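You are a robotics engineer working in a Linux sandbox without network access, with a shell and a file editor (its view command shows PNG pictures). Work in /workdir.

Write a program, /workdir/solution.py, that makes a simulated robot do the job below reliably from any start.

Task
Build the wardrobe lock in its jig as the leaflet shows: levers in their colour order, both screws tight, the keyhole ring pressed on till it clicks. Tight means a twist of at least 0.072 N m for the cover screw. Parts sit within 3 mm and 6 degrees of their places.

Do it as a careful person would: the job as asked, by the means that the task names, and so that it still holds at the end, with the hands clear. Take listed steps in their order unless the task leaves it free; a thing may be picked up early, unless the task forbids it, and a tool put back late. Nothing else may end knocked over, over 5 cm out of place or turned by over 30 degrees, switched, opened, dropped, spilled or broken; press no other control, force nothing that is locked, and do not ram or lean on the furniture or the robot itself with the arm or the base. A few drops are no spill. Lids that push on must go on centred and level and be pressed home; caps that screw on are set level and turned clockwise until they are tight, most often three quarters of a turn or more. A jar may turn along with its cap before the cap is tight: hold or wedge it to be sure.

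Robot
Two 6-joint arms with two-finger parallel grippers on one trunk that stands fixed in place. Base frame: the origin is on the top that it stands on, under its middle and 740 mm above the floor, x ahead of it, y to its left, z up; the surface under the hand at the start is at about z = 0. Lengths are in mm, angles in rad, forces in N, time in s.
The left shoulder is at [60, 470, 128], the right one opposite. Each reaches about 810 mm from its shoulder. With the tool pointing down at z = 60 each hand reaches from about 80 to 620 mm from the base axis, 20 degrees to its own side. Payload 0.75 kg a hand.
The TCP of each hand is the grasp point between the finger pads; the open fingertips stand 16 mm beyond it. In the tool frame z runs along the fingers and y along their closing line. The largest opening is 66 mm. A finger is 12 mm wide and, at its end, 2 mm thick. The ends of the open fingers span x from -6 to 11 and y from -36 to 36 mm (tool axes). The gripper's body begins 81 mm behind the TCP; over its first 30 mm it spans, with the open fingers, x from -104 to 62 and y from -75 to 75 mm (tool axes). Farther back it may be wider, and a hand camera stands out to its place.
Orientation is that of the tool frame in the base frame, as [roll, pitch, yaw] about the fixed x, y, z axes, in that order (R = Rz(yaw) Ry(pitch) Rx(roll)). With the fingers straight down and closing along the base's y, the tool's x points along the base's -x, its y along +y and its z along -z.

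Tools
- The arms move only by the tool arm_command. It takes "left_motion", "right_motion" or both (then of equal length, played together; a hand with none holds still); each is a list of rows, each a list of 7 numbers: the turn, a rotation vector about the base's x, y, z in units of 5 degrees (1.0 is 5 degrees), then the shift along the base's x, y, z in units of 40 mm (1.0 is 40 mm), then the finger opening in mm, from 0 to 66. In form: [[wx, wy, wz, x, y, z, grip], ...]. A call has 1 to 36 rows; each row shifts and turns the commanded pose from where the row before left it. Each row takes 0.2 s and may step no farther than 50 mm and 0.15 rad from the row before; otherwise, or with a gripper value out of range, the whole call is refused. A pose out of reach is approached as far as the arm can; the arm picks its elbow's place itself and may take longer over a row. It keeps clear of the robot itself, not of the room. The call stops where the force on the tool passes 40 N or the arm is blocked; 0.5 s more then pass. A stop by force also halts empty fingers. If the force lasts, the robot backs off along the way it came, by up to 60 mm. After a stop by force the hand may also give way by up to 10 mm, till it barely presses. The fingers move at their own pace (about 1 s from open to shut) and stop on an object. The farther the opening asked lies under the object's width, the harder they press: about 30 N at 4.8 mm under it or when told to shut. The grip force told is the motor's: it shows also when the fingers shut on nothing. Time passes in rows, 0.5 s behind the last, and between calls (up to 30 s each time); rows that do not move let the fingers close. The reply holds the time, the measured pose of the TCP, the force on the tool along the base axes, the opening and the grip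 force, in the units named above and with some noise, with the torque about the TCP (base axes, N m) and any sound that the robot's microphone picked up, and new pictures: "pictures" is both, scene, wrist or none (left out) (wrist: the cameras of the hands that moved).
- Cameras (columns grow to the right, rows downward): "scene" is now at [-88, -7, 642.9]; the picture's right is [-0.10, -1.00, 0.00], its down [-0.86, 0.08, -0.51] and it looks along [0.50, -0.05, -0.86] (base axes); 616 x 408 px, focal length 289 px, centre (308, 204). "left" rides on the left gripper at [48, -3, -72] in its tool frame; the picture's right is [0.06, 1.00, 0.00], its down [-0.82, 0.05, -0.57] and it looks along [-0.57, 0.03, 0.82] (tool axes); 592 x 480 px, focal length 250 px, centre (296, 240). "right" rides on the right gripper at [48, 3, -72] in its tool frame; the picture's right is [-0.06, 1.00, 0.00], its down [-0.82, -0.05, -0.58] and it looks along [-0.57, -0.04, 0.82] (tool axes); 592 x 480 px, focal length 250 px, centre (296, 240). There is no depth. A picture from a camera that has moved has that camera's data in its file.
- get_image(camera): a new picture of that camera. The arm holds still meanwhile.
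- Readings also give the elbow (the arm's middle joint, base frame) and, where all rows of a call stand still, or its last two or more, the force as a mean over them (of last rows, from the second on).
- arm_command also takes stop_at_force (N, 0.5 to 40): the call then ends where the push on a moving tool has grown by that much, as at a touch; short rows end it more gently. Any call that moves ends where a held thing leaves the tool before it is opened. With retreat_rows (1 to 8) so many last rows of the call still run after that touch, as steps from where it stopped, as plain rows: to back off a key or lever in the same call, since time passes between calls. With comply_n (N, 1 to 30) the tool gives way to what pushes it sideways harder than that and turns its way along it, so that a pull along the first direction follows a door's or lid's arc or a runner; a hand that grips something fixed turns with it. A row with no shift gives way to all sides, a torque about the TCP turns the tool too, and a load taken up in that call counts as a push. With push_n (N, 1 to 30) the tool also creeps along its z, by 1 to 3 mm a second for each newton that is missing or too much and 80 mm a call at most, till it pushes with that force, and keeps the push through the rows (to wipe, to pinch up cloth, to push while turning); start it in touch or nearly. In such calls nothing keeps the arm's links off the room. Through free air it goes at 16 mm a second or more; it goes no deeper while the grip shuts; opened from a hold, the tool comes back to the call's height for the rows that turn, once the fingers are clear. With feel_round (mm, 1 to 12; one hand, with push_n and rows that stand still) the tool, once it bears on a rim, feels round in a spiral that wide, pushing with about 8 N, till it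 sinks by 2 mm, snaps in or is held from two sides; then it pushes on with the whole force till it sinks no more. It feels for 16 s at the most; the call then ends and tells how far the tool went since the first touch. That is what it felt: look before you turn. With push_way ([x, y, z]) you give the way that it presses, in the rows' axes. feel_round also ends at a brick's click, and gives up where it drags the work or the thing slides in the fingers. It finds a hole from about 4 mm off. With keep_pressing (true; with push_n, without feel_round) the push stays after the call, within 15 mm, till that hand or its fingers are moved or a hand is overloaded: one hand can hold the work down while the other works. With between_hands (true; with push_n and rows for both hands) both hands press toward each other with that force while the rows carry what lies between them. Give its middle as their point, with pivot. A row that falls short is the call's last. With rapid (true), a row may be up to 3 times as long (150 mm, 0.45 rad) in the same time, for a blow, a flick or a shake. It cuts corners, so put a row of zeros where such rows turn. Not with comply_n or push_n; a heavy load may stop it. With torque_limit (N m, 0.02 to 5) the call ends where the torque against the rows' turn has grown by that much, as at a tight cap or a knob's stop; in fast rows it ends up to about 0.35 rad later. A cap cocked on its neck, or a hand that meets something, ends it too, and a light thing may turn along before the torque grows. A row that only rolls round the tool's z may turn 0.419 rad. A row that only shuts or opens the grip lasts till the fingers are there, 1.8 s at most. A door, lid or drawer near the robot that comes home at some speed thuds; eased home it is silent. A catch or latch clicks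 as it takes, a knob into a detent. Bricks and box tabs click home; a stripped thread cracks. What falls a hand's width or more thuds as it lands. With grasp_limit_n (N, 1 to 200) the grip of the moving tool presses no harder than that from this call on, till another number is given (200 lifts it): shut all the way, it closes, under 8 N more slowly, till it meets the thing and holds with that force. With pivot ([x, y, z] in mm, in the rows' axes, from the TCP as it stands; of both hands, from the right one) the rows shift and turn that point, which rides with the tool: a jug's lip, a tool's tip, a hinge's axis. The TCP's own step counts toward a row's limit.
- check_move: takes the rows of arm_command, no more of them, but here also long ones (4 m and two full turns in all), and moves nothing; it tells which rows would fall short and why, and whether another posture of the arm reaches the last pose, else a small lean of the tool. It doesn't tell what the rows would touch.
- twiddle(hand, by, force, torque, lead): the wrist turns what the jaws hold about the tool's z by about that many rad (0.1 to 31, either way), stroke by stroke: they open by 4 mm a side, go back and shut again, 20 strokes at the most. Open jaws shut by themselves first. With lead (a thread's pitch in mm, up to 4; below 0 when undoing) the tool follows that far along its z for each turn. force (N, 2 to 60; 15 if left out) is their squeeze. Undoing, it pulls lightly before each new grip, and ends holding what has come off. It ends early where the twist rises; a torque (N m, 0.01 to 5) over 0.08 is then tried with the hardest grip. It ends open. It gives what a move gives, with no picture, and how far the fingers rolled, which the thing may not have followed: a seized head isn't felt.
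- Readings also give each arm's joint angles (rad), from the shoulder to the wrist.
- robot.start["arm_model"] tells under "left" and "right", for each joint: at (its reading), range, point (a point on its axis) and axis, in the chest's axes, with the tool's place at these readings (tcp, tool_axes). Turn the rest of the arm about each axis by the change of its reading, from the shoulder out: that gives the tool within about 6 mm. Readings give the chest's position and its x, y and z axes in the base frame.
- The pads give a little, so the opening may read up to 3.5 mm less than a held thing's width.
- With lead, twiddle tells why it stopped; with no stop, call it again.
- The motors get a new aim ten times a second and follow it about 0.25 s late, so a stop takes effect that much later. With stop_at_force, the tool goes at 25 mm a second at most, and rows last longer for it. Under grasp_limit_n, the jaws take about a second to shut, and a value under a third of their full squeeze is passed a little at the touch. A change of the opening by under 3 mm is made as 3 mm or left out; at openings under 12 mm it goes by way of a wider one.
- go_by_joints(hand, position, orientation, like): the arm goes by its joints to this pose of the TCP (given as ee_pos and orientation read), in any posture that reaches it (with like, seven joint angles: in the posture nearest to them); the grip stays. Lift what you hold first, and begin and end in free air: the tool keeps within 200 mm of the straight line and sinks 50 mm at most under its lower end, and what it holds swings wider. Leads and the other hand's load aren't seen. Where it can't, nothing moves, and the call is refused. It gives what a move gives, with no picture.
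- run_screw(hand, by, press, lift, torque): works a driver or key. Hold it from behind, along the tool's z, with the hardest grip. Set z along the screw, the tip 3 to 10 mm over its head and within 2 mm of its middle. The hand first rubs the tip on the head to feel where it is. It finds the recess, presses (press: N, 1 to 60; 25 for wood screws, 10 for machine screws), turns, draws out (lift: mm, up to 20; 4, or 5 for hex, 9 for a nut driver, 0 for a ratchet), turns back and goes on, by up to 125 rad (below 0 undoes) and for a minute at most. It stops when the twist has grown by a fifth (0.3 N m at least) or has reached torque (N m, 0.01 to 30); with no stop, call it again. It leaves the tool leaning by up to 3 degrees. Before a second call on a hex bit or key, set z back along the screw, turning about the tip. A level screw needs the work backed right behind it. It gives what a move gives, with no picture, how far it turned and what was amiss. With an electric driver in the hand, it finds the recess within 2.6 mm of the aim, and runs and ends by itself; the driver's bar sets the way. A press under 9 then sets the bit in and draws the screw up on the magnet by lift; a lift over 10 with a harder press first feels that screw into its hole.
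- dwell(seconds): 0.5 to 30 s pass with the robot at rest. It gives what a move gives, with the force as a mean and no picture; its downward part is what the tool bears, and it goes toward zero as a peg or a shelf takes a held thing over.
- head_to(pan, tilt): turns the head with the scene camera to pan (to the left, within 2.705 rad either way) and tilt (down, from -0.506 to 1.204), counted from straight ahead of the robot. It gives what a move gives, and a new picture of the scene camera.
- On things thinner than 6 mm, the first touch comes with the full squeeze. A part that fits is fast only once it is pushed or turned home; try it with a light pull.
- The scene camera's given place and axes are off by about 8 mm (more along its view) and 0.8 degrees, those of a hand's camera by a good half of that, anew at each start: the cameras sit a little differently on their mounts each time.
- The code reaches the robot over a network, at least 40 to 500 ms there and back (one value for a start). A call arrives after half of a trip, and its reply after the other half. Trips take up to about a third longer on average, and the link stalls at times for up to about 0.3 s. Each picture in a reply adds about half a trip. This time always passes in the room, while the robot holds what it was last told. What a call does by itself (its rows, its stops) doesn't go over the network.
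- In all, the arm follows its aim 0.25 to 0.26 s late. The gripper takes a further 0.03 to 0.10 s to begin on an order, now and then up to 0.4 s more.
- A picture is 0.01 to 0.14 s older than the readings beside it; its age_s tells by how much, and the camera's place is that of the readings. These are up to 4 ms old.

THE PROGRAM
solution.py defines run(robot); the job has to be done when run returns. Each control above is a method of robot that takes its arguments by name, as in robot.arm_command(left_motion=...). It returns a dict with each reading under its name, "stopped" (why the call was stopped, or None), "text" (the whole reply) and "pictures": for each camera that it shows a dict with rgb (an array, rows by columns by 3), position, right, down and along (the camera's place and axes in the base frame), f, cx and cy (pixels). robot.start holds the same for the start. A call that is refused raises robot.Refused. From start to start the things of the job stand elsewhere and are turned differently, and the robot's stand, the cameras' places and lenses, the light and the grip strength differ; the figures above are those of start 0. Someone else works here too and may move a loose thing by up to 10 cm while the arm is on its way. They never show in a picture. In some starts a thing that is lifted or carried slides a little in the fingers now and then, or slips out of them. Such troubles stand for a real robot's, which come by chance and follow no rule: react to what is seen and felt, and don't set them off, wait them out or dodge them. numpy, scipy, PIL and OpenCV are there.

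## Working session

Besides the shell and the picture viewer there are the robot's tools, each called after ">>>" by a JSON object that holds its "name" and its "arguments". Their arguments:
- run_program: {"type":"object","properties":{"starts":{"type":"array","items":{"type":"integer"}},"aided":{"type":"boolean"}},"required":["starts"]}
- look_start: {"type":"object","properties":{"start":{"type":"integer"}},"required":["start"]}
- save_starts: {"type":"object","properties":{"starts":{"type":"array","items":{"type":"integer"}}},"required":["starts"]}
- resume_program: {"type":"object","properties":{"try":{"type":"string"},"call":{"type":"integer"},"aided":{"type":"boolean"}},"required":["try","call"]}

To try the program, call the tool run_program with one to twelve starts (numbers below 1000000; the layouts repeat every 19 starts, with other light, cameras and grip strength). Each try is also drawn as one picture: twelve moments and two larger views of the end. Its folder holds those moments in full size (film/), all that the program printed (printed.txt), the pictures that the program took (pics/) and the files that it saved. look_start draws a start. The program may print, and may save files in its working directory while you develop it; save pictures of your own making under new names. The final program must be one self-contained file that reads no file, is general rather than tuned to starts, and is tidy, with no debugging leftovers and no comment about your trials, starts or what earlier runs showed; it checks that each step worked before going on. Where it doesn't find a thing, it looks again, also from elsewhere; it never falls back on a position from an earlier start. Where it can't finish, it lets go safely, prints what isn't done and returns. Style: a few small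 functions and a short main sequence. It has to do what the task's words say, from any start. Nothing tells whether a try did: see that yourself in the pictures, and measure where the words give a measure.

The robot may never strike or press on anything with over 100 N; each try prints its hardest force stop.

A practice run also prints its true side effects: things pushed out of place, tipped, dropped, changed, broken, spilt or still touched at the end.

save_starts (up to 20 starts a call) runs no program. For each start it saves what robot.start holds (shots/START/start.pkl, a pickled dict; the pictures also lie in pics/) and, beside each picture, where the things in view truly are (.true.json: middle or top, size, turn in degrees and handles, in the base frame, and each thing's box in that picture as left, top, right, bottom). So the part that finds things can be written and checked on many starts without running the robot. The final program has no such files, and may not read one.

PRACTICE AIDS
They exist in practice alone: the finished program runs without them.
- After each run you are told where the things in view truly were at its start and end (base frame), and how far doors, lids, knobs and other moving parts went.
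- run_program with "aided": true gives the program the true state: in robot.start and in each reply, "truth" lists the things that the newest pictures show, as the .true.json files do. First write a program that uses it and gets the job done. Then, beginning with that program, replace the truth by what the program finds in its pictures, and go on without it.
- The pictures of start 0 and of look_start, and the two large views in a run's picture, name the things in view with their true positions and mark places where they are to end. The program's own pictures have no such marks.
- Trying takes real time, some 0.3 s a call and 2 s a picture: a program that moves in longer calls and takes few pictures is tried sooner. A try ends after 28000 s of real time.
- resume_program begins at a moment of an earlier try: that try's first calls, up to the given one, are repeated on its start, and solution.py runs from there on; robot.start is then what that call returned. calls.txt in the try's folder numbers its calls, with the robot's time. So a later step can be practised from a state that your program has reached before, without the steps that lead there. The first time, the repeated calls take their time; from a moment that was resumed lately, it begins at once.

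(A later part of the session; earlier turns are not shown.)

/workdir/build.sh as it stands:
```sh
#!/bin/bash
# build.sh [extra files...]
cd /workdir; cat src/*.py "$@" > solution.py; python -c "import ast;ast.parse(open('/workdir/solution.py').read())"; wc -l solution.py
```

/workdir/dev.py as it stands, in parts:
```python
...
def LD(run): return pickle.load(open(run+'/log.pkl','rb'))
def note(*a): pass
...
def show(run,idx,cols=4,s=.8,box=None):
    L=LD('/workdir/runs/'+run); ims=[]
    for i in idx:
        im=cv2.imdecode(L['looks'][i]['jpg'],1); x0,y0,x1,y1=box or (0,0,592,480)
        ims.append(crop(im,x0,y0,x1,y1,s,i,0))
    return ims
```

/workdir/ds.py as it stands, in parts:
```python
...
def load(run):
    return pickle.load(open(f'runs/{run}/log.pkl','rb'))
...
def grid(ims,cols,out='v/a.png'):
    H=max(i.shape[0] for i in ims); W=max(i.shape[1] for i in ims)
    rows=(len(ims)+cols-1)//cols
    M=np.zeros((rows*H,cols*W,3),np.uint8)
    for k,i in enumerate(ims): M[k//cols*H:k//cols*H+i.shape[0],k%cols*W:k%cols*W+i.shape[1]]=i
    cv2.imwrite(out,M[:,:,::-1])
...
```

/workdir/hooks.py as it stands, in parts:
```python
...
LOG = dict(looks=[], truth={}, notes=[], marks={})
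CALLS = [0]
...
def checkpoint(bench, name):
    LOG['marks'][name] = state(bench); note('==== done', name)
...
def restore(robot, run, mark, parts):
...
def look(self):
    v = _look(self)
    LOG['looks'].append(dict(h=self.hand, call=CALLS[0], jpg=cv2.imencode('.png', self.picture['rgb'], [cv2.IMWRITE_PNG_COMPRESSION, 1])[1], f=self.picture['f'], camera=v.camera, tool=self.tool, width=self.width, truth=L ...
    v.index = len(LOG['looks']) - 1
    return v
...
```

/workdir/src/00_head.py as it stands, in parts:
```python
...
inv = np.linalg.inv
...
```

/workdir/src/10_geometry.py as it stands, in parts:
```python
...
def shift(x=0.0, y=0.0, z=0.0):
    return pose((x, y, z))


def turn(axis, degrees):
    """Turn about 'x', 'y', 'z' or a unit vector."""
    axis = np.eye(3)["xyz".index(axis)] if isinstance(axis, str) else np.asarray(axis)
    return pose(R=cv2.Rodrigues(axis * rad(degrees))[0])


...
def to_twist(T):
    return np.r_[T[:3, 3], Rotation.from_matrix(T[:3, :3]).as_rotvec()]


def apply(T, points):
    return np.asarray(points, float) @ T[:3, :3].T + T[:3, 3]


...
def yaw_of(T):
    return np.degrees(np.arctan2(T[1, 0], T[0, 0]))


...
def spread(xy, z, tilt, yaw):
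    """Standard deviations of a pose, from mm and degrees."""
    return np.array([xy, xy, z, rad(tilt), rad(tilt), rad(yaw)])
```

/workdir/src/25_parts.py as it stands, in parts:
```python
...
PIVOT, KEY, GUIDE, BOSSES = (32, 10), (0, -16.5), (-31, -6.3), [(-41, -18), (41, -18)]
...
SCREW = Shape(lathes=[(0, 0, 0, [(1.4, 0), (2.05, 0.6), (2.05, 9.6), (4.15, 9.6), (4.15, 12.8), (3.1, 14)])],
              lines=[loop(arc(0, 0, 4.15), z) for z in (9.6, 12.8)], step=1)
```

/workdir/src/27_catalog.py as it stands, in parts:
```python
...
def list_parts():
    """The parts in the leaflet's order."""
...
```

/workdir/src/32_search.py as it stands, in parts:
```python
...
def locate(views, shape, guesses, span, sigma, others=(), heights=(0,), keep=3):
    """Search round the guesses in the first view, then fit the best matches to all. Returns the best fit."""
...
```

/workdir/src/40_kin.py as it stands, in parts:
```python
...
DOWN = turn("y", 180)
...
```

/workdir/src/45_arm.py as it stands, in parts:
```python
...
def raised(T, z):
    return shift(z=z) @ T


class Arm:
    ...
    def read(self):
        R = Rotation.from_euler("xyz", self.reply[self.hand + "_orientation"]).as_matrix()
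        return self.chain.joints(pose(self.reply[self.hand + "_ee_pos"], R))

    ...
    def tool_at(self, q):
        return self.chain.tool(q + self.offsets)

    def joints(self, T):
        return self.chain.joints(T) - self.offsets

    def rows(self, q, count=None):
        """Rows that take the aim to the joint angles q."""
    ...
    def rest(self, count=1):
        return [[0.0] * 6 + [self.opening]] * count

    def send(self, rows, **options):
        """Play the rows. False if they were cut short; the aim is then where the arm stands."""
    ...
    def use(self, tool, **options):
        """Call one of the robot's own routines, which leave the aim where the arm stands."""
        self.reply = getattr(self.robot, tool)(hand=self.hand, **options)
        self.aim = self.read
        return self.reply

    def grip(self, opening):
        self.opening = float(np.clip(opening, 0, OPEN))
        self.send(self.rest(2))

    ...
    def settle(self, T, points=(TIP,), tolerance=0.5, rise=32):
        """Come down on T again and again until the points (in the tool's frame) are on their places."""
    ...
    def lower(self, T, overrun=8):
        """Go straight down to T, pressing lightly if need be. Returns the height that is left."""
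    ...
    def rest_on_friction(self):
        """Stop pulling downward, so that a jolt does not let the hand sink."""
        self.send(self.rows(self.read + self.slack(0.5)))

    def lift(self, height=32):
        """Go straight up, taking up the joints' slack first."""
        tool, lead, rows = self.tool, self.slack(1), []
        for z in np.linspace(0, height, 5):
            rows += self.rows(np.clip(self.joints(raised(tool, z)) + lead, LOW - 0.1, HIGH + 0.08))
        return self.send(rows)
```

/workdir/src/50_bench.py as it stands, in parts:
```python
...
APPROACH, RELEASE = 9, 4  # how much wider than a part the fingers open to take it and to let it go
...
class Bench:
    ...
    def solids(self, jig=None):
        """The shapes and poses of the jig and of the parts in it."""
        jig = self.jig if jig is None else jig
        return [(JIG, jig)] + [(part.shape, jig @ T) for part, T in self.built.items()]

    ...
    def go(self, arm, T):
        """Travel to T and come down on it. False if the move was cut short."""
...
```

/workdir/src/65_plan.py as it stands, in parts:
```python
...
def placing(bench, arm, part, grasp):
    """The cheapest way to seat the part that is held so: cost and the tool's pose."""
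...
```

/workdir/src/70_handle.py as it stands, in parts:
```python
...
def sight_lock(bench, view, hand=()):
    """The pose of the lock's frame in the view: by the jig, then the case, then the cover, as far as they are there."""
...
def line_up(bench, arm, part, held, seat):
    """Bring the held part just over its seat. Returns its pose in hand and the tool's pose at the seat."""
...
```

View /workdir/v/a.png

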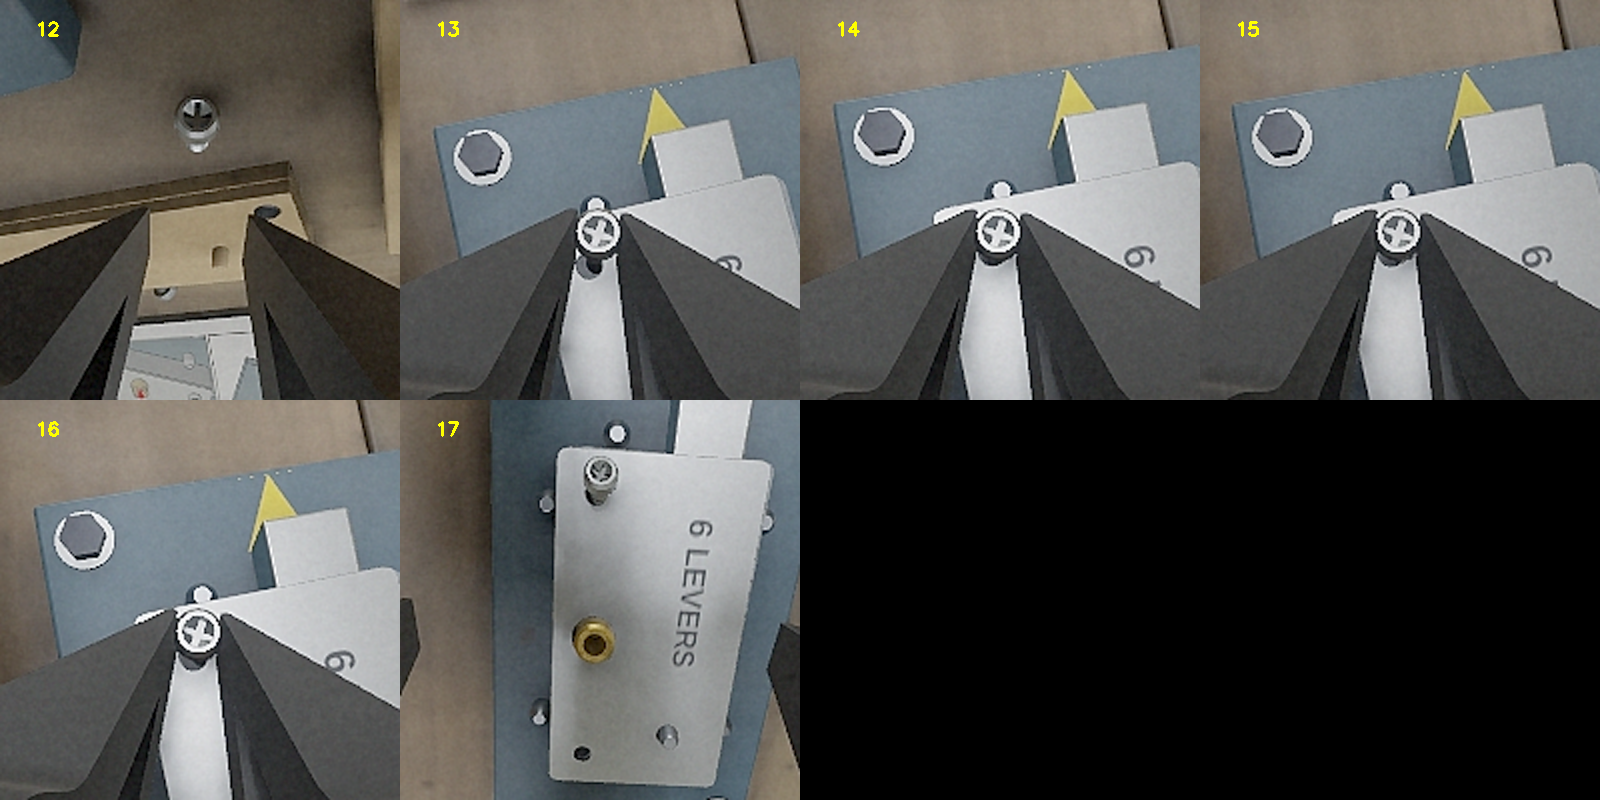

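```bash
cd /workdir && cat > exp.py <<'EOF'


def screws(): return [(t['centre'], t['yaw'], t['tilt']) for t in LOG.get('now') or [] if 'screw' in t['name'] and 'cross' not in t['name'] and t['centre'][2] > 20]
def run(robot):
    parts = list_parts()
    bench = restore(robot, '020_start4', 'put', parts); LOG['bench'] = bench
    part = parts[11]
    arm = bench.arms[1]
    axis = bench.jig @ shift(*BOSSES[0], 0)
    def at(z, yaw): return axis @ shift(z=z + 16) @ turn('z', yaw) @ DOWN
    yaw = min((0, 180, 90, -90), key=lambda a: abs(arm.joints(at(30, a))[5]) + 3 * (a % 180 == 0))
    note('yaw', yaw, arm.joints(at(30, yaw)))
    arm.opening = 24
    bench.go(arm, at(48, yaw))
    view = arm.look()
    jig, lock = sight_lock(bench, view); note('lock', to_twist(inv(bench.jig) @ lock) * [1, 1, 1, 57, 57, 57], to_twist(inv(bench.jig) @ jig) * [1, 1, 1, 57, 57, 57])
    axis = lock @ shift(*BOSSES[0], 0)
    arm.settle(at(42, yaw), [(0, 0, 16)], 0.4)
    left = arm.lower(at(29.5, yaw)); note('left', left, (inv(at(29.5, yaw)) @ arm.tool)[:3, 3])
    arm.look(); note(screws())
    arm.rest_on_friction(); arm.grip(0); note('width', arm.width, (inv(at(29.5, yaw)) @ arm.tool)[:3, 3])
    arm.look(); note(screws()); checkpoint(bench, 'gripped'); LOG['axis'] = axis
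    for k in range(3):
        r = arm.use('twiddle', by=6.3, lead=0.7, torque=0.1); note(r['text'][:700] if k == 0 else r['text'][:200])
        note('tool', apply(inv(axis) @ arm.tool, (0, 0, 16)), arm.width, arm.read)
        arm.look(); note(screws())
    checkpoint(bench, 'tw')
EOF
./build.sh exp.py hooks.py; cat > last.sh <<'EOF'
#!/bin/bash
# last.sh first_look [scale] : notes + crops of the newest run
cd /workdir; R=$(ls runs | tail -1); cut -c1-${W:-400} runs/$R/notes.txt; python - <<PY
from dev import *
L=LD('runs/$R'); n=len(L['looks'])
grid(show('$R',range(max(${1:-0},n-12),n),s=${2:-2},box=(196,90,396,290)),4)
PY
EOF
chmod +x last.sh
```

```text
1347 solution.py
```

>>> {"name": "resume_program", "arguments": {"try": "020_start4", "call": 493, "aided": true}}

```text
start 4: the program ran to its end; ended at 1284 s after 6 calls; force stops 0; side effects: none; picture: runs/021_start4/film.png
truly, at the start (base frame, mm): lock case middle [90.0, -142.0, 21.0], turned 14.0 degrees; lock bolt middle [227.0, -188.0, 21.0], turned -83.0 degrees; guide sleeve middle [73.0, 222.0, 9.0], turned 141.0 degrees; key barrel middle [276.0, -42.0, 14.0], turned 150.0 degrees; red lock lever middle [301.0, 308.0, 23.0], turned -90.0 degrees; white lock lever middle [182.0, 208.0, 23.0], turned -90.0 degrees; blue lock lever middle [240.0, 308.0, 23.0], turned -90.0 degrees; purple lock lever middle [301.0, 223.0, 23.0], turned -92.0 degrees; green lock lever middle [182.0, 302.0, 23.0], turned -86.0 degrees; black lock lever middle [241.0, 208.0, 23.0], turned -90.0 degrees; lock cover middle [338.0, -190.0, 23.0], turned -90.0 degrees; cover screw middle [360.0, 75.0, 4.0], turned -166.0 degrees; cover screw middle [282.0, 120.0, 4.0], turned -22.0 degrees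; keyhole ring middle [280.0, 11.0, 4.0], turned -79.0 degrees; lock leaflet middle [503.0, 42.0, 133.0], turned -86.0 degrees; cross screwdriver middle [336.0, -294.0, 15.0], turned 3.0 degrees
truly, at the end (base frame, mm): lock case middle [204.0, 20.0, 27.0], turned -90.0 degrees; lock bolt middle [214.0, 33.0, 24.0], turned -90.0 degrees; key barrel middle [187.0, 20.0, 29.0], turned 104.0 degrees; lock cover middle [203.0, 20.0, 34.0], turned -89.0 degrees; cover screw middle [360.0, 75.0, 4.0], turned -166.0 degrees; cover screw middle [185.0, 64.0, 38.0], turned -169.0 degrees; cross screwdriver middle [336.0, -294.0, 15.0], turned 3.0 degrees; lock leaflet middle [503.0, 42.0, 133.0], turned -86.0 degrees
join('%.2f' % x if isinstance(x, float) else str(np.array(x) if isinstance(x, list) else x) for x in a)
                                                                                                               ~~~~~~~~^^^
ValueError: setting an array element with a sequence. The requested array has an inhomogeneous shape after 2 dimensions. The detected shape was (1, 3) + inhomogeneous part.

cpu 1 looks 12 calls 499
```

```bash
cd /workdir && ./last.sh 10
```

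```text
493/9 yaw 90 [1.3 0.4 1.7 0.  1.1 1.2]
495/10 lock [ 0.4 -0.4  0.4 -0.1  0.3  1.4] [ 0.2 -0.4  0.9 -0.   0.2 -0. ]
497/10   settle 2 [ 0.2 -0.3  1.4]
498/10 left -0.28 [-0.2 -0.8  0.3]
```

View /workdir/v/a.png

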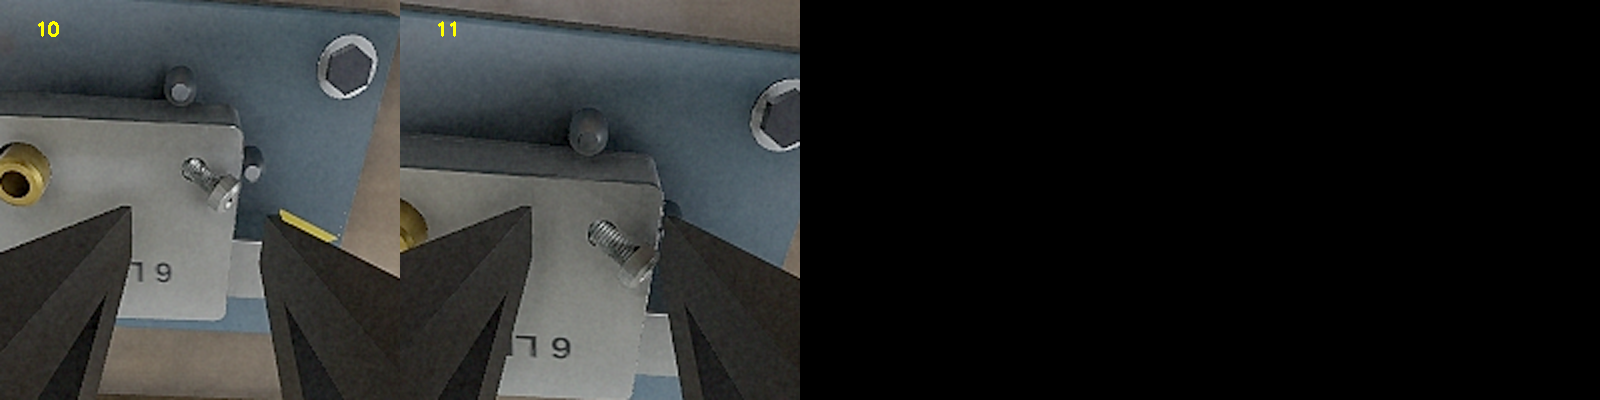

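```bash
cd /workdir && sed -i "s/^def screws(): return \[\(.*\)\]$/def screws(): return str([\1]).replace('.0', '')/" exp.py && ./build.sh exp.py hooks.py
```

```text
1347 solution.py
```

>>> {"name": "resume_program", "arguments": {"try": "020_start4", "call": 493, "aided": true}}

```text
start 4: the program ran to its end; ended at 1307 s after 20 calls; force stops 0; side effects: none; picture: runs/022_start4/film.png
truly, at the start (base frame, mm): lock case middle [90.0, -142.0, 21.0], turned 14.0 degrees; lock bolt middle [227.0, -188.0, 21.0], turned -83.0 degrees; guide sleeve middle [73.0, 222.0, 9.0], turned 141.0 degrees; key barrel middle [276.0, -42.0, 14.0], turned 150.0 degrees; red lock lever middle [301.0, 308.0, 23.0], turned -90.0 degrees; white lock lever middle [182.0, 208.0, 23.0], turned -90.0 degrees; blue lock lever middle [240.0, 308.0, 23.0], turned -90.0 degrees; purple lock lever middle [301.0, 223.0, 23.0], turned -92.0 degrees; green lock lever middle [182.0, 302.0, 23.0], turned -86.0 degrees; black lock lever middle [241.0, 208.0, 23.0], turned -90.0 degrees; lock cover middle [338.0, -190.0, 23.0], turned -90.0 degrees; cover screw middle [360.0, 75.0, 4.0], turned -166.0 degrees; cover screw middle [282.0, 120.0, 4.0], turned -22.0 degrees; keyhole ring middle [280.0, 11.0, 4.0], turned -79.0 degrees; lock leaflet middle [503.0, 42.0, 133.0], turned -86.0 degrees; cross screwdriver middle [336.0, -294.0, 15.0], turned 3.0 degrees
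truly, at the end (base frame, mm): lock case middle [204.0, 20.0, 27.0], turned -90.0 degrees; key barrel middle [187.0, 19.0, 29.0], turned 104.0 degrees; lock cover middle [203.0, 19.0, 34.0], turned -88.0 degrees; cover screw middle [360.0, 75.0, 4.0], turned -166.0 degrees; cover screw middle [187.0, 61.0, 38.0], turned -168.0 degrees; cross screwdriver middle [336.0, -294.0, 15.0], turned 3.0 degrees; lock leaflet middle [503.0, 42.0, 133.0], turned -86.0 degrees
cpu 1 looks 16 calls 513
```

```bash
cd /workdir && W=900 ./last.sh 10
```

```text
493/9 yaw 90 [1.3 0.4 1.7 0.  1.1 1.2]
495/10 lock [ 0.3 -0.4  0.2 -0.2  0.3  1.4] [ 0.  -0.4  0.7 -0.   0.1 -0.1]
501/10   settle 6 [0.1 0.3 0.8]
503/10 left -0.15 [-0.2 -0.3  0.2]
504/11 [([185, 64, 38], -169, 63)]
506/11 width 0.00 [-2.   0.  -2.5]
507/12 [([187, 61, 38], -168, 63)]
507/12 ==== done gripped
508/12    !! twiddle the jaws are shut, and hold nothing []
508/12 time_s: 1301.2
left_ee_pos: [187.3, 63.6, 61.0]
left_orientation: [3.131, -0.043, 3.107]
left_contact_force: [0.5, 1.1, 1.5]
left_mean force: [0.41, 0.94, 1.38]
left_wrist_torque: [0.35, 0.02, -0.04]
left_width: 0.0
left_grasp_force: 24.8
left_joint angles: [1.25, 0.354, 0.0, 1.658, 0.042, 1.155, 1.196]
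left_elbow: [110.0, 318.0, 389.0]
right_ee_pos: [385.3, -420.9, 221.9]
right_orientation: [-3.136, -0.035, 3.142]
right_contact_force: [10.8, 2.4, 2.3]
right_mean force: [11.07, 2.42, 2.02]
right_wrist_torque: [-0.09, -0.23, 0.01]
right_width: 66.0
right_grasp_force: 0.0
right_joint angles: [0.15, -0.077, 0.0, 1.682, 0.0, 1.573, 0.148]
right_elbow: [96.0, -464.9, 432.0]
chest position: [-0.1,
508/12 tool [ 0.  2. 32.] 0.00 [1.2 0.4 1.7 0.  1.2 1.2]
509/13 [([187, 61, 38], -168, 63)]
510/13    !! twiddle the jaws are shut, and hold nothing []
510/13 time_s: 1304.0
left_ee_pos: [187.3, 63.6, 61.0]
left_orientation: [3.131, -0.043, 3.107]
left_contact_force: [0.9, 1.0, 1.2]
left_mean force: [0.49, 0.95, 1.67]
left_wrist_torque: [0.34, 0.02, -0.09]

510/13 tool [ 0.  2. 32.] 0.00 [1.2 0.4 1.7 0.  1.2 1.2]
511/14 [([187, 61, 38], -168, 63)]
512/14    !! twiddle the jaws are shut, and hold nothing []
512/14 time_s: 1306.8
left_ee_pos: [187.3, 63.5, 61.0]
left_orientation: [3.131, -0.043, 3.107]
left_contact_force: [0.3, 1.8, 2.2]
left_mean force: [0.38, 1.13, 1.39]
left_wrist_torque: [0.32, 0.04, -0.05]

512/14 tool [ 0.1  2.  32. ] 0.00 [1.2 0.4 1.7 0.  1.2 1.2]
513/15 [([187, 61, 38], -168, 63)]
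513/15 ==== done tw
```

View /workdir/v/a.png

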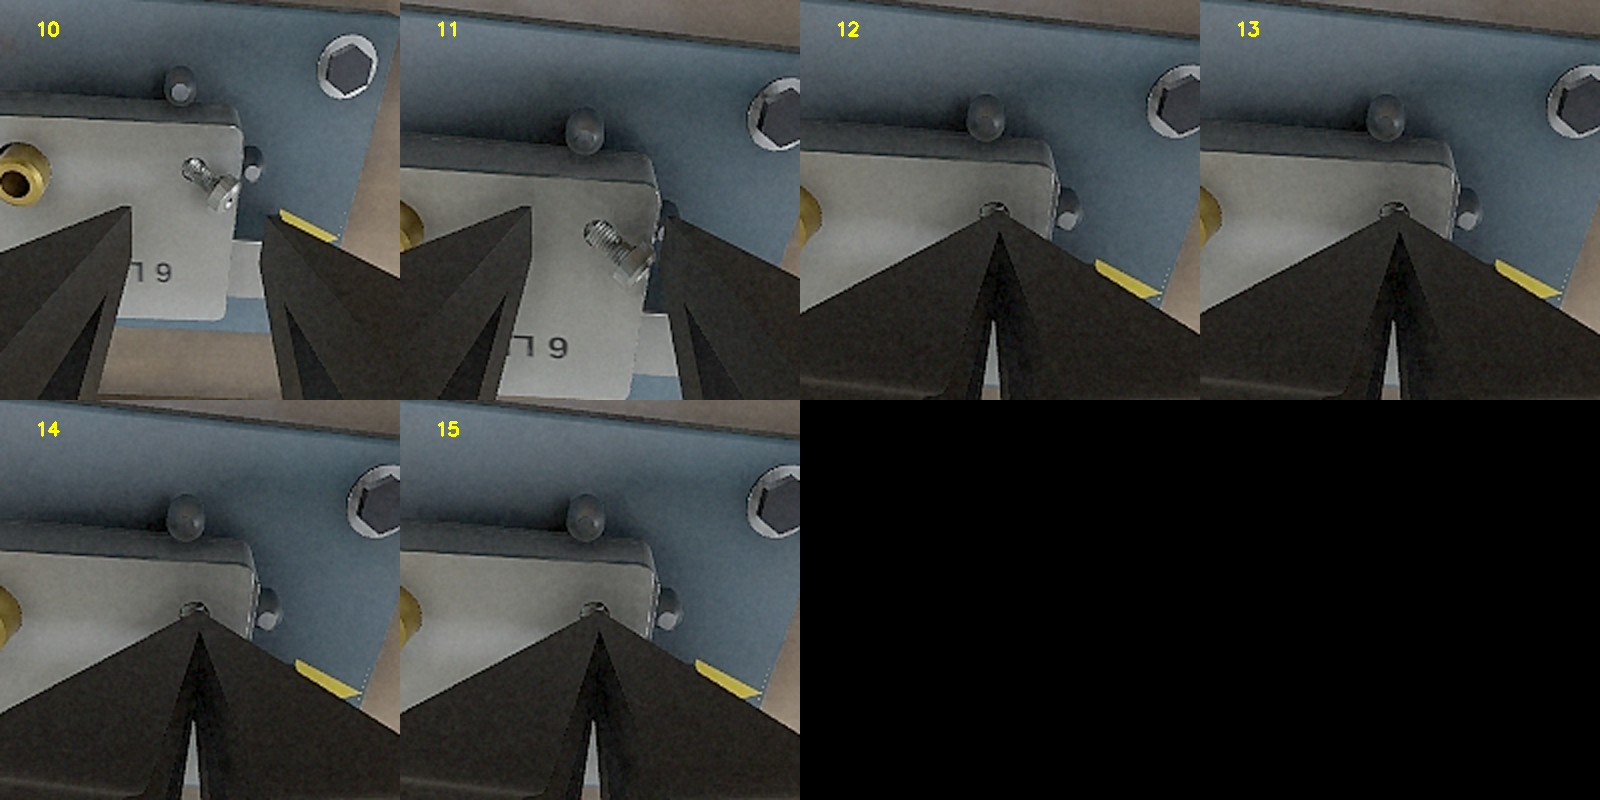

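```bash
cd /workdir && cat >> hooks.py <<'EOF'
def screws(): return str([(t['centre'], t['yaw'], t['tilt']) for t in LOG.get('now') or [] if 'screw' in t['name'] and 'cross' not in t['name'] and t['centre'][2] > 20]).replace('.0', '')
def extra(r): return ' | '.join(l for l in r['text'].split('\n') if not l.startswith(('time_s', 'left_', 'right_', 'chest', 'head')))
def tw(T): return to_twist(T) * [1, 1, 1, 57.3, 57.3, 57.3]
EOF
cat > exp.py <<'EOF'


def run(robot):
    parts = list_parts()
    bench = restore(robot, '020_start4', 'taken', parts); LOG['bench'] = bench
    L = pickle.load(open('/workdir/runs/020_start4/log.pkl', 'rb')); held = L['held']
    part = parts[11]
    arm = bench.arms[1]
    tool = placing(bench, arm, part, inv(held))[1]
    seat = inv(bench.jig) @ tool @ held
    seat = part.seat @ turn("z", yaw_of(seat) * part.round)
    note('q', (arm.joints(tool) * 57.3), (arm.joints(tool) - arm.joints(raised(tool, 30))) * 1000, yaw_of(seat))
    bench.go(arm, raised(tool, part.entry + 12))
    held, goal = line_up(bench, arm, part, held, seat)
    def where(tag):
        note(tag, tw(inv(goal @ held) @ arm.tool @ held), arm.reply['left_contact_force'], (arm.aim - arm.read) * 1000, extra(arm.reply))
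    where('lined'); checkpoint(bench, 'lined'); LOG['held'] = held; LOG['goal'] = goal
    arm.send(arm.rows(arm.joints(raised(goal, 2)), 4)); where('down2')
    arm.send(arm.rows(arm.joints(raised(goal, 0)), 2)); where('down0')
    arm.look(); note(screws())
    arm.send(arm.rest(2), push_n=5, push_way=[0, 0, -1], feel_round=2); arm.aim = arm.read; where('felt')
    arm.look(); note(screws())
    for k in range(3):
        arm.send([[0, 0, -1, 0, 0, 0, 0]] * 4, push_n=4, push_way=[0, 0, -1], pivot=(apply(arm.tool @ held, (0, 0, 5)) - arm.tool[:3, 3]).tolist()); where('turned')
        arm.look(); note(screws())
    arm.aim = arm.read
    arm.grip(part.width + RELEASE); arm.look(); note(screws())
    arm.lift(30); robot.dwell(seconds=10); arm.look(); note(screws())
EOF
./build.sh exp.py hooks.py
```

```text
1351 solution.py
```

>>> {"name": "resume_program", "arguments": {"try": "020_start4", "call": 455, "aided": true}}

```text
start 4: the program ran to its end; ended at 1277 s after 36 calls; force stops 0; side effects: none; picture: runs/023_start4/film.png
truly, at the start (base frame, mm): lock case middle [90.0, -142.0, 21.0], turned 14.0 degrees; lock bolt middle [227.0, -188.0, 21.0], turned -83.0 degrees; guide sleeve middle [73.0, 222.0, 9.0], turned 141.0 degrees; key barrel middle [276.0, -42.0, 14.0], turned 150.0 degrees; red lock lever middle [301.0, 308.0, 23.0], turned -90.0 degrees; white lock lever middle [182.0, 208.0, 23.0], turned -90.0 degrees; blue lock lever middle [240.0, 308.0, 23.0], turned -90.0 degrees; purple lock lever middle [301.0, 223.0, 23.0], turned -92.0 degrees; green lock lever middle [182.0, 302.0, 23.0], turned -86.0 degrees; black lock lever middle [241.0, 208.0, 23.0], turned -90.0 degrees; lock cover middle [338.0, -190.0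, 23.0], turned -90.0 degrees; cover screw middle [360.0, 75.0, 4.0], turned -166.0 degrees; cover screw middle [282.0, 120.0, 4.0], turned -22.0 degrees; keyhole ring middle [280.0, 11.0, 4.0], turned -79.0 degrees; lock leaflet middle [503.0, 42.0, 133.0], turned -86.0 degrees; cross screwdriver middle [336.0, -294.0, 15.0], turned 3.0 degrees
truly, at the end (base frame, mm): lock case middle [204.0, 20.0, 27.0], turned -90.0 degrees; lock bolt middle [214.0, 33.0, 24.0], turned -90.0 degrees; lock cover middle [204.0, 19.0, 34.0], turned -90.0 degrees; cover screw middle [360.0, 75.0, 4.0], turned -166.0 degrees; cover screw middle [185.0, 61.0, 37.0], turned -162.0 degrees; keyhole ring middle [280.0, 11.0, 4.0], turned -79.0 degrees; cross screwdriver middle [336.0, -294.0, 15.0], turned 3.0 degrees; lock leaflet middle [503.0, 42.0, 133.0], turned -86.0 degrees
cpu 2 looks 21 calls 491
```

```bash
cd /workdir && ./last.sh 13
```

```text
455/9 q [ 79.7  48.2  57.5 -14.7 112.2 -30.7] [  0.   32.8  40.9   9.1 -70.4  23.6] 165.00
457/10  held 0.63 26 [-0.2 -0.  -0.   0.  -0.1 -0. ]
457/10  miss [ 1.5  1.6 14.3]
460/10   settle 3 [ 0.4  0.  -0.1]
461/11  held 0.70 26 [-0.  -0.   0.1  0.   0.  -0. ]
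461/11  miss [0.5 0.2 8.6]
467/11   settle 6 [-0.4 -0.2 -0.2]
468/12  held 0.58 27 [-0.6  0.  -0.4  0.1 -0.  -0. ]
468/12  miss [-0.7 -0.7  8.6]
474/12   settle 6 [ 0.3 -0.4  0.3]
475/13  held 0.55 27 [ 0.1  0.1  0.   0.   0.1 -0.1]
475/13  miss [ 0.2 -0.3  9.3]
475/13 lined [-0.2 -0.2  9.3 -0.2 -0.  -0.1] [ 1.4 -8.4  2.1] [-0.9 -1.9  3.9  3.5 -2.4  1.2] left joints allow a turn about the tool's z of: [2.443, -3.491]
475/13 ==== done lined
476/13 down2 [-0.5  0.2  4.9 -0.1  0.4 -0.1] [-2.   8.5  2. ] [-0.9  8.9 -3.6 -0.3  2.1 -0.1] left joints allow a turn about the tool's z of: [2.443, -3.491]
477/13 down0 [ 0.4 -0.   3.6 -0.   0.3  0. ] [-1.   7.5  3.5] [ 0.9  9.8 -3.9 -0.8 -1.2  1.2] left joints allow a turn about the tool's z of: [2.443, -3.491]
478/14 [([184, 61, 41], -120, 2)]
479/14 felt [-0.4 -1.8 -0.9 -0.5  0.2 -0.3] [  0.8 -15.4  12.5] [0. 0. 0. 0. 0. 0.] left joints allow a turn about the tool's z of: [2.443, -3.491] | the left tool went since the first touch: [0.6, 0.0, -0.2]
480/15 [([185, 61, 37], -120, 0)]
481/15 turned [  0.4  -1.4  -0.6  -0.1  -0.9 -19.6] [ -0.7 -18.1   9.7] [ -74.9   86.3 -172.1  145.3  149.2  217.9] left joints allow a turn about the tool's z of: [2.269, -3.665]
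482/16 [([185, 61, 37], -139, 0)]
483/16 turned [  0.5  -1.   -0.5   0.4  -1.4 -39.6] [ -3.1 -13.8   8.9] [-139.9  202.2 -390.1  274.2  354.5  405.9] left joints allow a turn about the tool's z of: [0.0, -3.84]
484/17 [([185, 61, 37], -159, 0)]
485/17    !! arm_command None ["left hand out of reach, approached as far as the arm can: row 1 (row 1: the arm would meet the robot's body; short by 0.0 mm and 0.035 rad)"]
485/17 turned [  0.5  -0.7  -0.8   0.6  -1.6 -42.7] [ -3.3 -12.9   8.6] [0. 0. 0. 0. 0. 0.] left hand out of reach, approached as far as the arm can: row 1 (row 1: the arm would meet the robot's body; short by 0.0 mm and 0.035 rad) | left joints allow a turn about the tool's z of: [0.0, -4.014]
486/18 [([185, 61, 37], -162, 0)]
488/19 [([185, 61, 37], -162, 0)]
491/20 [([185, 61, 37], -162, 0)]
```

View /workdir/v/a.png

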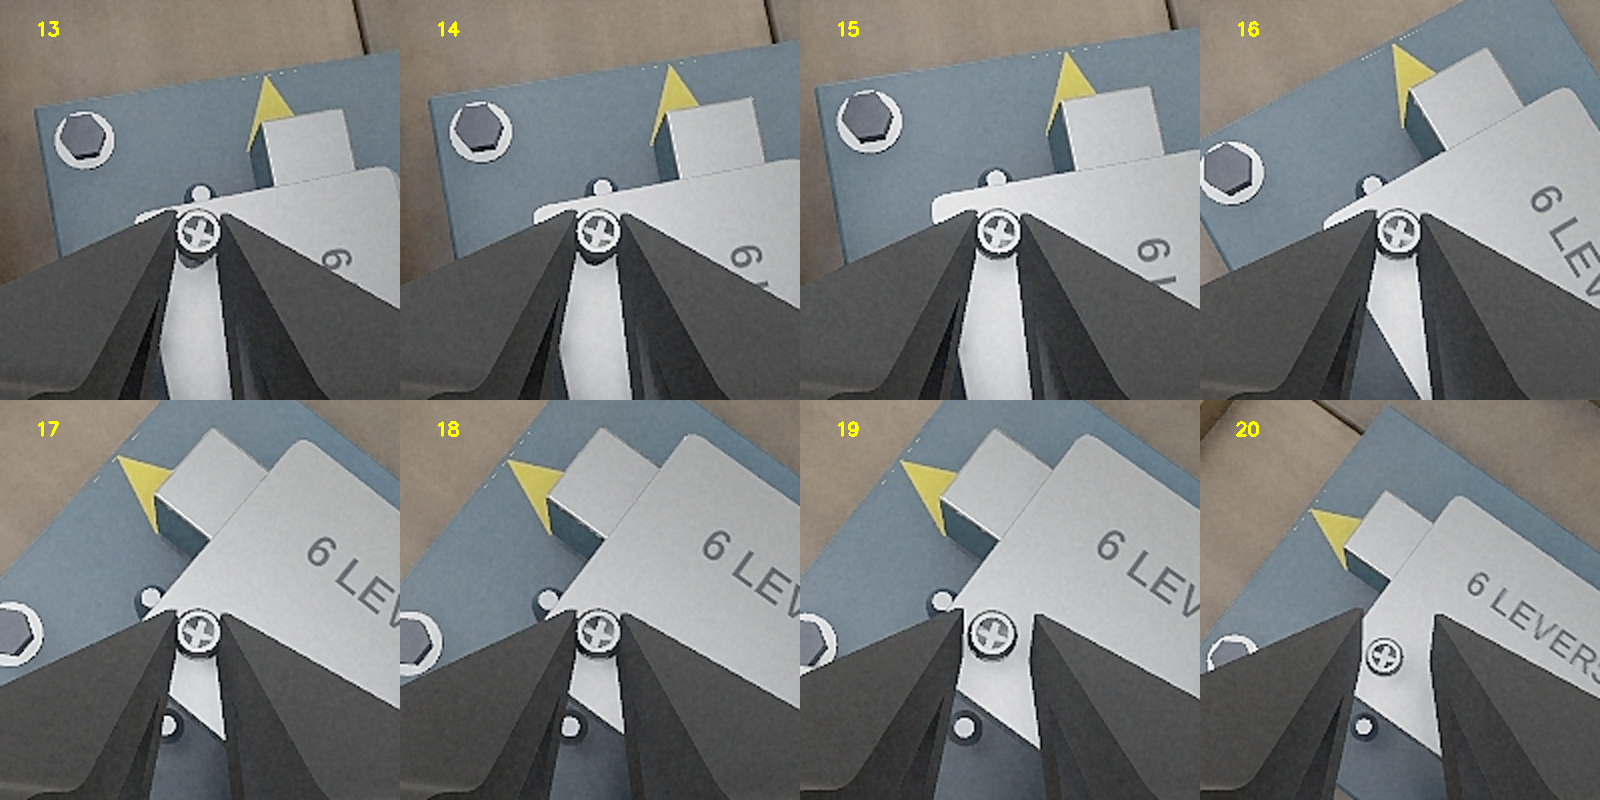

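```bash
cd /workdir && cat > exp.py <<'EOF'


def run(robot):
    parts = list_parts()
    bench = restore(robot, '023_start4', 'lined', parts); LOG['bench'] = bench; CALLS[0] = 491
    part = parts[11]
    arm = bench.arms[1]; arm.aim = arm.read; arm.opening = 20
    axis = bench.jig @ shift(*BOSSES[0], 0)
    def at(z, yaw): return axis @ shift(z=z + 16) @ turn('z', yaw) @ DOWN
    yaw = min((0, 180, 90, -90), key=lambda a: abs(arm.joints(at(30, a))[5]))
    note('yaw', yaw, arm.joints(at(30, yaw)))
    bench.go(arm, at(48, yaw))
    view = arm.look()
    jig, lock = sight_lock(bench, view); note('lock', tw(inv(bench.jig) @ lock), tw(inv(bench.jig) @ jig))
    fit = locate([view], SCREW, [lock @ shift(*BOSSES[0], 18)], 3, spread(1, 2, 0.1, 1), bench.solids(jig)); note('screw', fit.score, tw(inv(lock @ shift(*BOSSES[0], 0)) @ fit.T))
    axis = lock @ shift(*BOSSES[0], 0)
    arm.settle(at(40, yaw), [(0, 0, 16)], 0.4)
    left = arm.lower(at(27.5, yaw)); note('left', left, (inv(at(27.5, yaw)) @ arm.tool)[:3, 3])
    arm.rest_on_friction(); arm.grip(0); note('width', arm.width, (inv(at(27.5, yaw)) @ arm.tool)[:3, 3])
    arm.look(); note(screws()); checkpoint(bench, 'gripped'); LOG['axis'] = axis
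    for k in range(6):
        t0 = arm.reply['time_s']
        r = arm.use('twiddle', by=9, lead=0.7, torque=0.1); note(r['time_s'] - t0, r['stopped'], extra(r))
        note('tool', apply(inv(axis) @ arm.tool, (0, 0, 16)), arm.width, arm.read, r['left_contact_force'], r['left_wrist_torque'])
        arm.look(); note(screws())
    checkpoint(bench, 'tw')
EOF
./build.sh exp.py hooks.py
```

```text
1349 solution.py
```

>>> {"name": "resume_program", "arguments": {"try": "023_start4", "call": 491, "aided": true}}

```text
start 4: the program ran to its end; ended at 1557 s after 26 calls; force stops 0; side effects: lk cover is still touched; lk screw1 is still touched; picture: runs/024_start4/film.png
truly, at the start (base frame, mm): lock case middle [90.0, -142.0, 21.0], turned 14.0 degrees; lock bolt middle [227.0, -188.0, 21.0], turned -83.0 degrees; guide sleeve middle [73.0, 222.0, 9.0], turned 141.0 degrees; key barrel middle [276.0, -42.0, 14.0], turned 150.0 degrees; red lock lever middle [301.0, 308.0, 23.0], turned -90.0 degrees; white lock lever middle [182.0, 208.0, 23.0], turned -90.0 degrees; blue lock lever middle [240.0, 308.0, 23.0], turned -90.0 degrees; purple lock lever middle [301.0, 223.0, 23.0], turned -92.0 degrees; green lock lever middle [182.0, 302.0, 23.0], turned -86.0 degrees; black lock lever middle [241.0, 208.0, 23.0], turned -90.0 degrees; lock cover middle [338.0, -190.0, 23.0], turned -90.0 degrees; cover screw middle [360.0, 75.0, 4.0], turned -166.0 degrees; cover screw middle [282.0, 120.0, 4.0], turned -22.0 degrees; keyhole ring middle [280.0, 11.0, 4.0], turned -79.0 degrees; lock leaflet middle [503.0, 42.0, 133.0], turned -86.0 degrees; cross screwdriver middle [336.0, -294.0, 15.0], turned 3.0 degrees
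truly, at the end (base frame, mm): lock case middle [203.0, 20.0, 27.0], turned -89.0 degrees; lock bolt middle [212.0, 33.0, 24.0], turned -89.0 degrees; key barrel middle [187.0, 20.0, 29.0], turned 101.0 degrees; lock cover middle [204.0, 20.0, 34.0], turned -89.0 degrees; cover screw middle [184.0, 60.0, 36.0], turned -6.0 degrees; cross screwdriver middle [336.0, -294.0, 15.0], turned 3.0 degrees; lock leaflet middle [503.0, 42.0, 133.0], turned -86.0 degrees
cpu 1 looks 18 calls 517
```

```bash
cd /workdir && ./last.sh 10
```

```text
491/9 yaw 0 [ 1.3  0.4  1.7  0.   1.1 -0.4]
493/10 lock [ 1.2 -0.2  0.6  0.   0.   1.3] [ 0.7 -0.1  1.1  0.1 -0.1 -0.1]
493/10 screw 0.68 [-0.4  2.1 17.5 -0.  -0.  -0. ]
501/10   settle 8 [-0.5 -0.1 -0. ]
502/10 left 0.71 [ 0.3 -0.5 -0.7]
504/10 width 7.80 [ 1.   0.1 -0. ]
505/11 [([184, 61, 37], -161, 0)]
505/11 ==== done gripped
506/11 60.40 None fingers rolled: 2.304 | strokes: 4
506/11 tool [-4.5 -0.9 19.9] 66.00 [ 1.3  0.4  1.7  0.   1.1 -2.9] [-0.2  4.1 -1.2] [ 0.3  0.  -0. ]
507/12 [([185, 61, 36], 68, 0)]
508/12    !! twiddle the force on the tool changed by as much as was asked; the commanded pose is now the measured one []
508/12 63.80 the force on the tool changed by as much as was asked; the commanded pose is now the measured one stopped: the force on the tool changed by as much as was asked; the commanded pose is now the measured one | fingers rolled: 0.017 | strokes: 2
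508/12 tool [-5.5 -2.5 22. ] 66.00 [ 1.3  0.4  1.7  0.   1.1 -3.1] [-1.8  8.3 -0.8] [-0.3 -0.2 -0. ]
509/13 [([185, 61, 36], 68, 0)]
510/13    !! twiddle the jaws are shut, and hold nothing []
510/13 9.90 the jaws are shut, and hold nothing fingers rolled: 0.0 | strokes: 0 | stopped: the jaws are shut, and hold nothing
510/13 tool [-7.4 -5.3 22.8] 15.00 [ 1.3  0.4  1.7  0.   1.2 -3.1] [-0.8  1.   6.2] [-0.3  0.1 -0. ]
511/14 [([185, 61, 36], 70, 0)]
512/14    !! twiddle the arm has no room for the strokes []
512/14 42.00 the arm has no room for the strokes fingers rolled: 0.838 | strokes: 3 | stopped: the arm has no room for the strokes
512/14 tool [-4.4 -1.  24.8] 8.20 [ 1.3  0.4  1.7  0.   1.2 -3.1] [ 4.5 -6.8  4.8] [0.3 0.2 0. ]
513/15 [([184, 61, 36], 26, 0)]
514/15    !! twiddle the grip shut on nothing []
514/15 70.20 the grip shut on nothing fingers rolled: 0.698 | strokes: 2 | stopped: the grip shut on nothing
514/15 tool [-1.3 -4.7 22.6] 17.60 [ 1.3  0.4  1.6 -0.   1.2 -3.1] [-0.5  2.5  1.7] [-0.2  0.1 -0.2]
515/16 [([184, 60, 36], -14, 0)]
516/16    !! twiddle the jaws are shut, and hold nothing []
516/16 2.80 the jaws are shut, and hold nothing fingers rolled: 0.0 | strokes: 0 | stopped: the jaws are shut, and hold nothing
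516/16 tool [-2.  -5.1 22.5] 17.20 [ 1.3  0.4  1.6 -0.   1.2 -3.1] [ 1.4 -0.5  3.8] [ 0.3  0.2 -0.2]
517/17 [([184, 60, 36], -6, 0)]
517/17 ==== done tw
```

View /workdir/v/a.png

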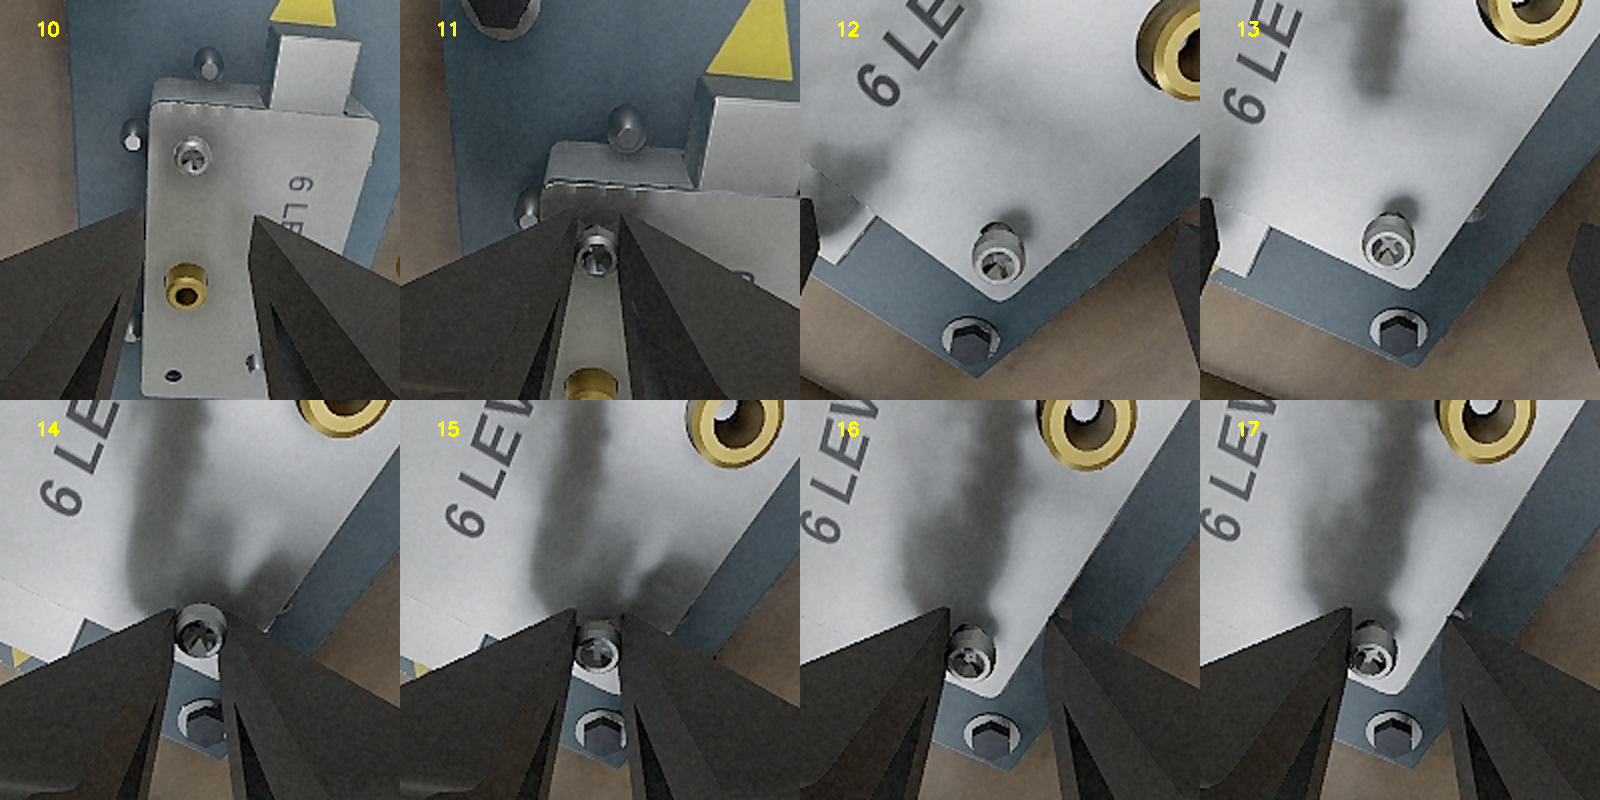

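```bash
cd /workdir && cat > exp.py <<'EOF'


def run(robot):
    parts = list_parts()
    bench = restore(robot, '023_start4', 'lined', parts); LOG['bench'] = bench; CALLS[0] = 491
    arm = bench.arms[1]; arm.aim = arm.read; arm.opening = 18
    axis = bench.jig @ shift(*BOSSES[0], 0)
    s = arm.chain.sense
    def at(z, roll=-2.7 * s):
        q = arm.joints(axis @ shift(z=z + 16) @ DOWN); q[5] = roll
        return arm.tool_at(q)
    def where(tag): note(tag, apply(inv(axis) @ arm.tool, (0, 0, 16)), arm.width, arm.read[5], arm.aim[5], arm.reply['left_contact_force'], str(arm.reply['left_wrist_torque']))
    def roll(by, **k):
        q = arm.aim.copy(); q[5] += by * s
        return arm.send(arm.rows(q), **k)
    z = 18
    for k in range(11):
        bench.go(arm, at(42))
        view = arm.look()
        jig, lock = sight_lock(bench, view)
        fit = locate([view], SCREW, [lock @ shift(*BOSSES[0], z)], 3, spread(0.7, 2, 0.1, 1), bench.solids(jig)); note('screw', fit.score, tw(inv(lock @ shift(*BOSSES[0], 0)) @ fit.T)[:3], screws())
        axis = lock @ shift(*BOSSES[0], 0)
        z = (inv(lock) @ fit.T)[2, 3]
        arm.settle(at(37), [(0, 0, 16)], 0.5)
        arm.lower(at(max(24.2, z + 8)))
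        arm.rest_on_friction(); arm.grip(0); where('shut')
        free = roll(2.7, torque_limit=0.1); where('half')
        if free: free = roll(2.7, torque_limit=0.1); where('full')
        if not free: checkpoint(bench, 'tight'); LOG['axis'] = axis; break
        arm.grip(18); arm.lift(20)
    arm.look(); note(screws())
EOF
./build.sh exp.py hooks.py
```

```text
1354 solution.py
```

>>> {"name": "resume_program", "arguments": {"try": "023_start4", "call": 491, "aided": true}}

```text
start 4: the program ran to its end; ended at 1670 s after 131 calls; force stops 0; side effects: none; picture: runs/025_start4/film.png
truly, at the start (base frame, mm): lock case middle [90.0, -142.0, 21.0], turned 14.0 degrees; lock bolt middle [227.0, -188.0, 21.0], turned -83.0 degrees; guide sleeve middle [73.0, 222.0, 9.0], turned 141.0 degrees; key barrel middle [276.0, -42.0, 14.0], turned 150.0 degrees; red lock lever middle [301.0, 308.0, 23.0], turned -90.0 degrees; white lock lever middle [182.0, 208.0, 23.0], turned -90.0 degrees; blue lock lever middle [240.0, 308.0, 23.0], turned -90.0 degrees; purple lock lever middle [301.0, 223.0, 23.0], turned -92.0 degrees; green lock lever middle [182.0, 302.0, 23.0], turned -86.0 degrees; black lock lever middle [241.0, 208.0, 23.0], turned -90.0 degrees; lock cover middle [338.0, -190.0, 23.0], turned -90.0 degrees; cover screw middle [360.0, 75.0, 4.0], turned -166.0 degrees; cover screw middle [282.0, 120.0, 4.0], turned -22.0 degrees; keyhole ring middle [280.0, 11.0, 4.0], turned -79.0 degrees; lock leaflet middle [503.0, 42.0, 133.0], turned -86.0 degrees; cross screwdriver middle [336.0, -294.0, 15.0], turned 3.0 degrees
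truly, at the end (base frame, mm): lock case middle [203.0, 20.0, 27.0], turned -90.0 degrees; key barrel middle [186.0, 20.0, 29.0], turned 101.0 degrees; lock cover middle [203.0, 20.0, 34.0], turned -90.0 degrees; cover screw middle [360.0, 75.0, 4.0], turned -166.0 degrees; cross screwdriver middle [336.0, -294.0, 15.0], turned 3.0 degrees; lock leaflet middle [503.0, 42.0, 133.0], turned -86.0 degrees
cpu 4 looks 21 calls 622
```

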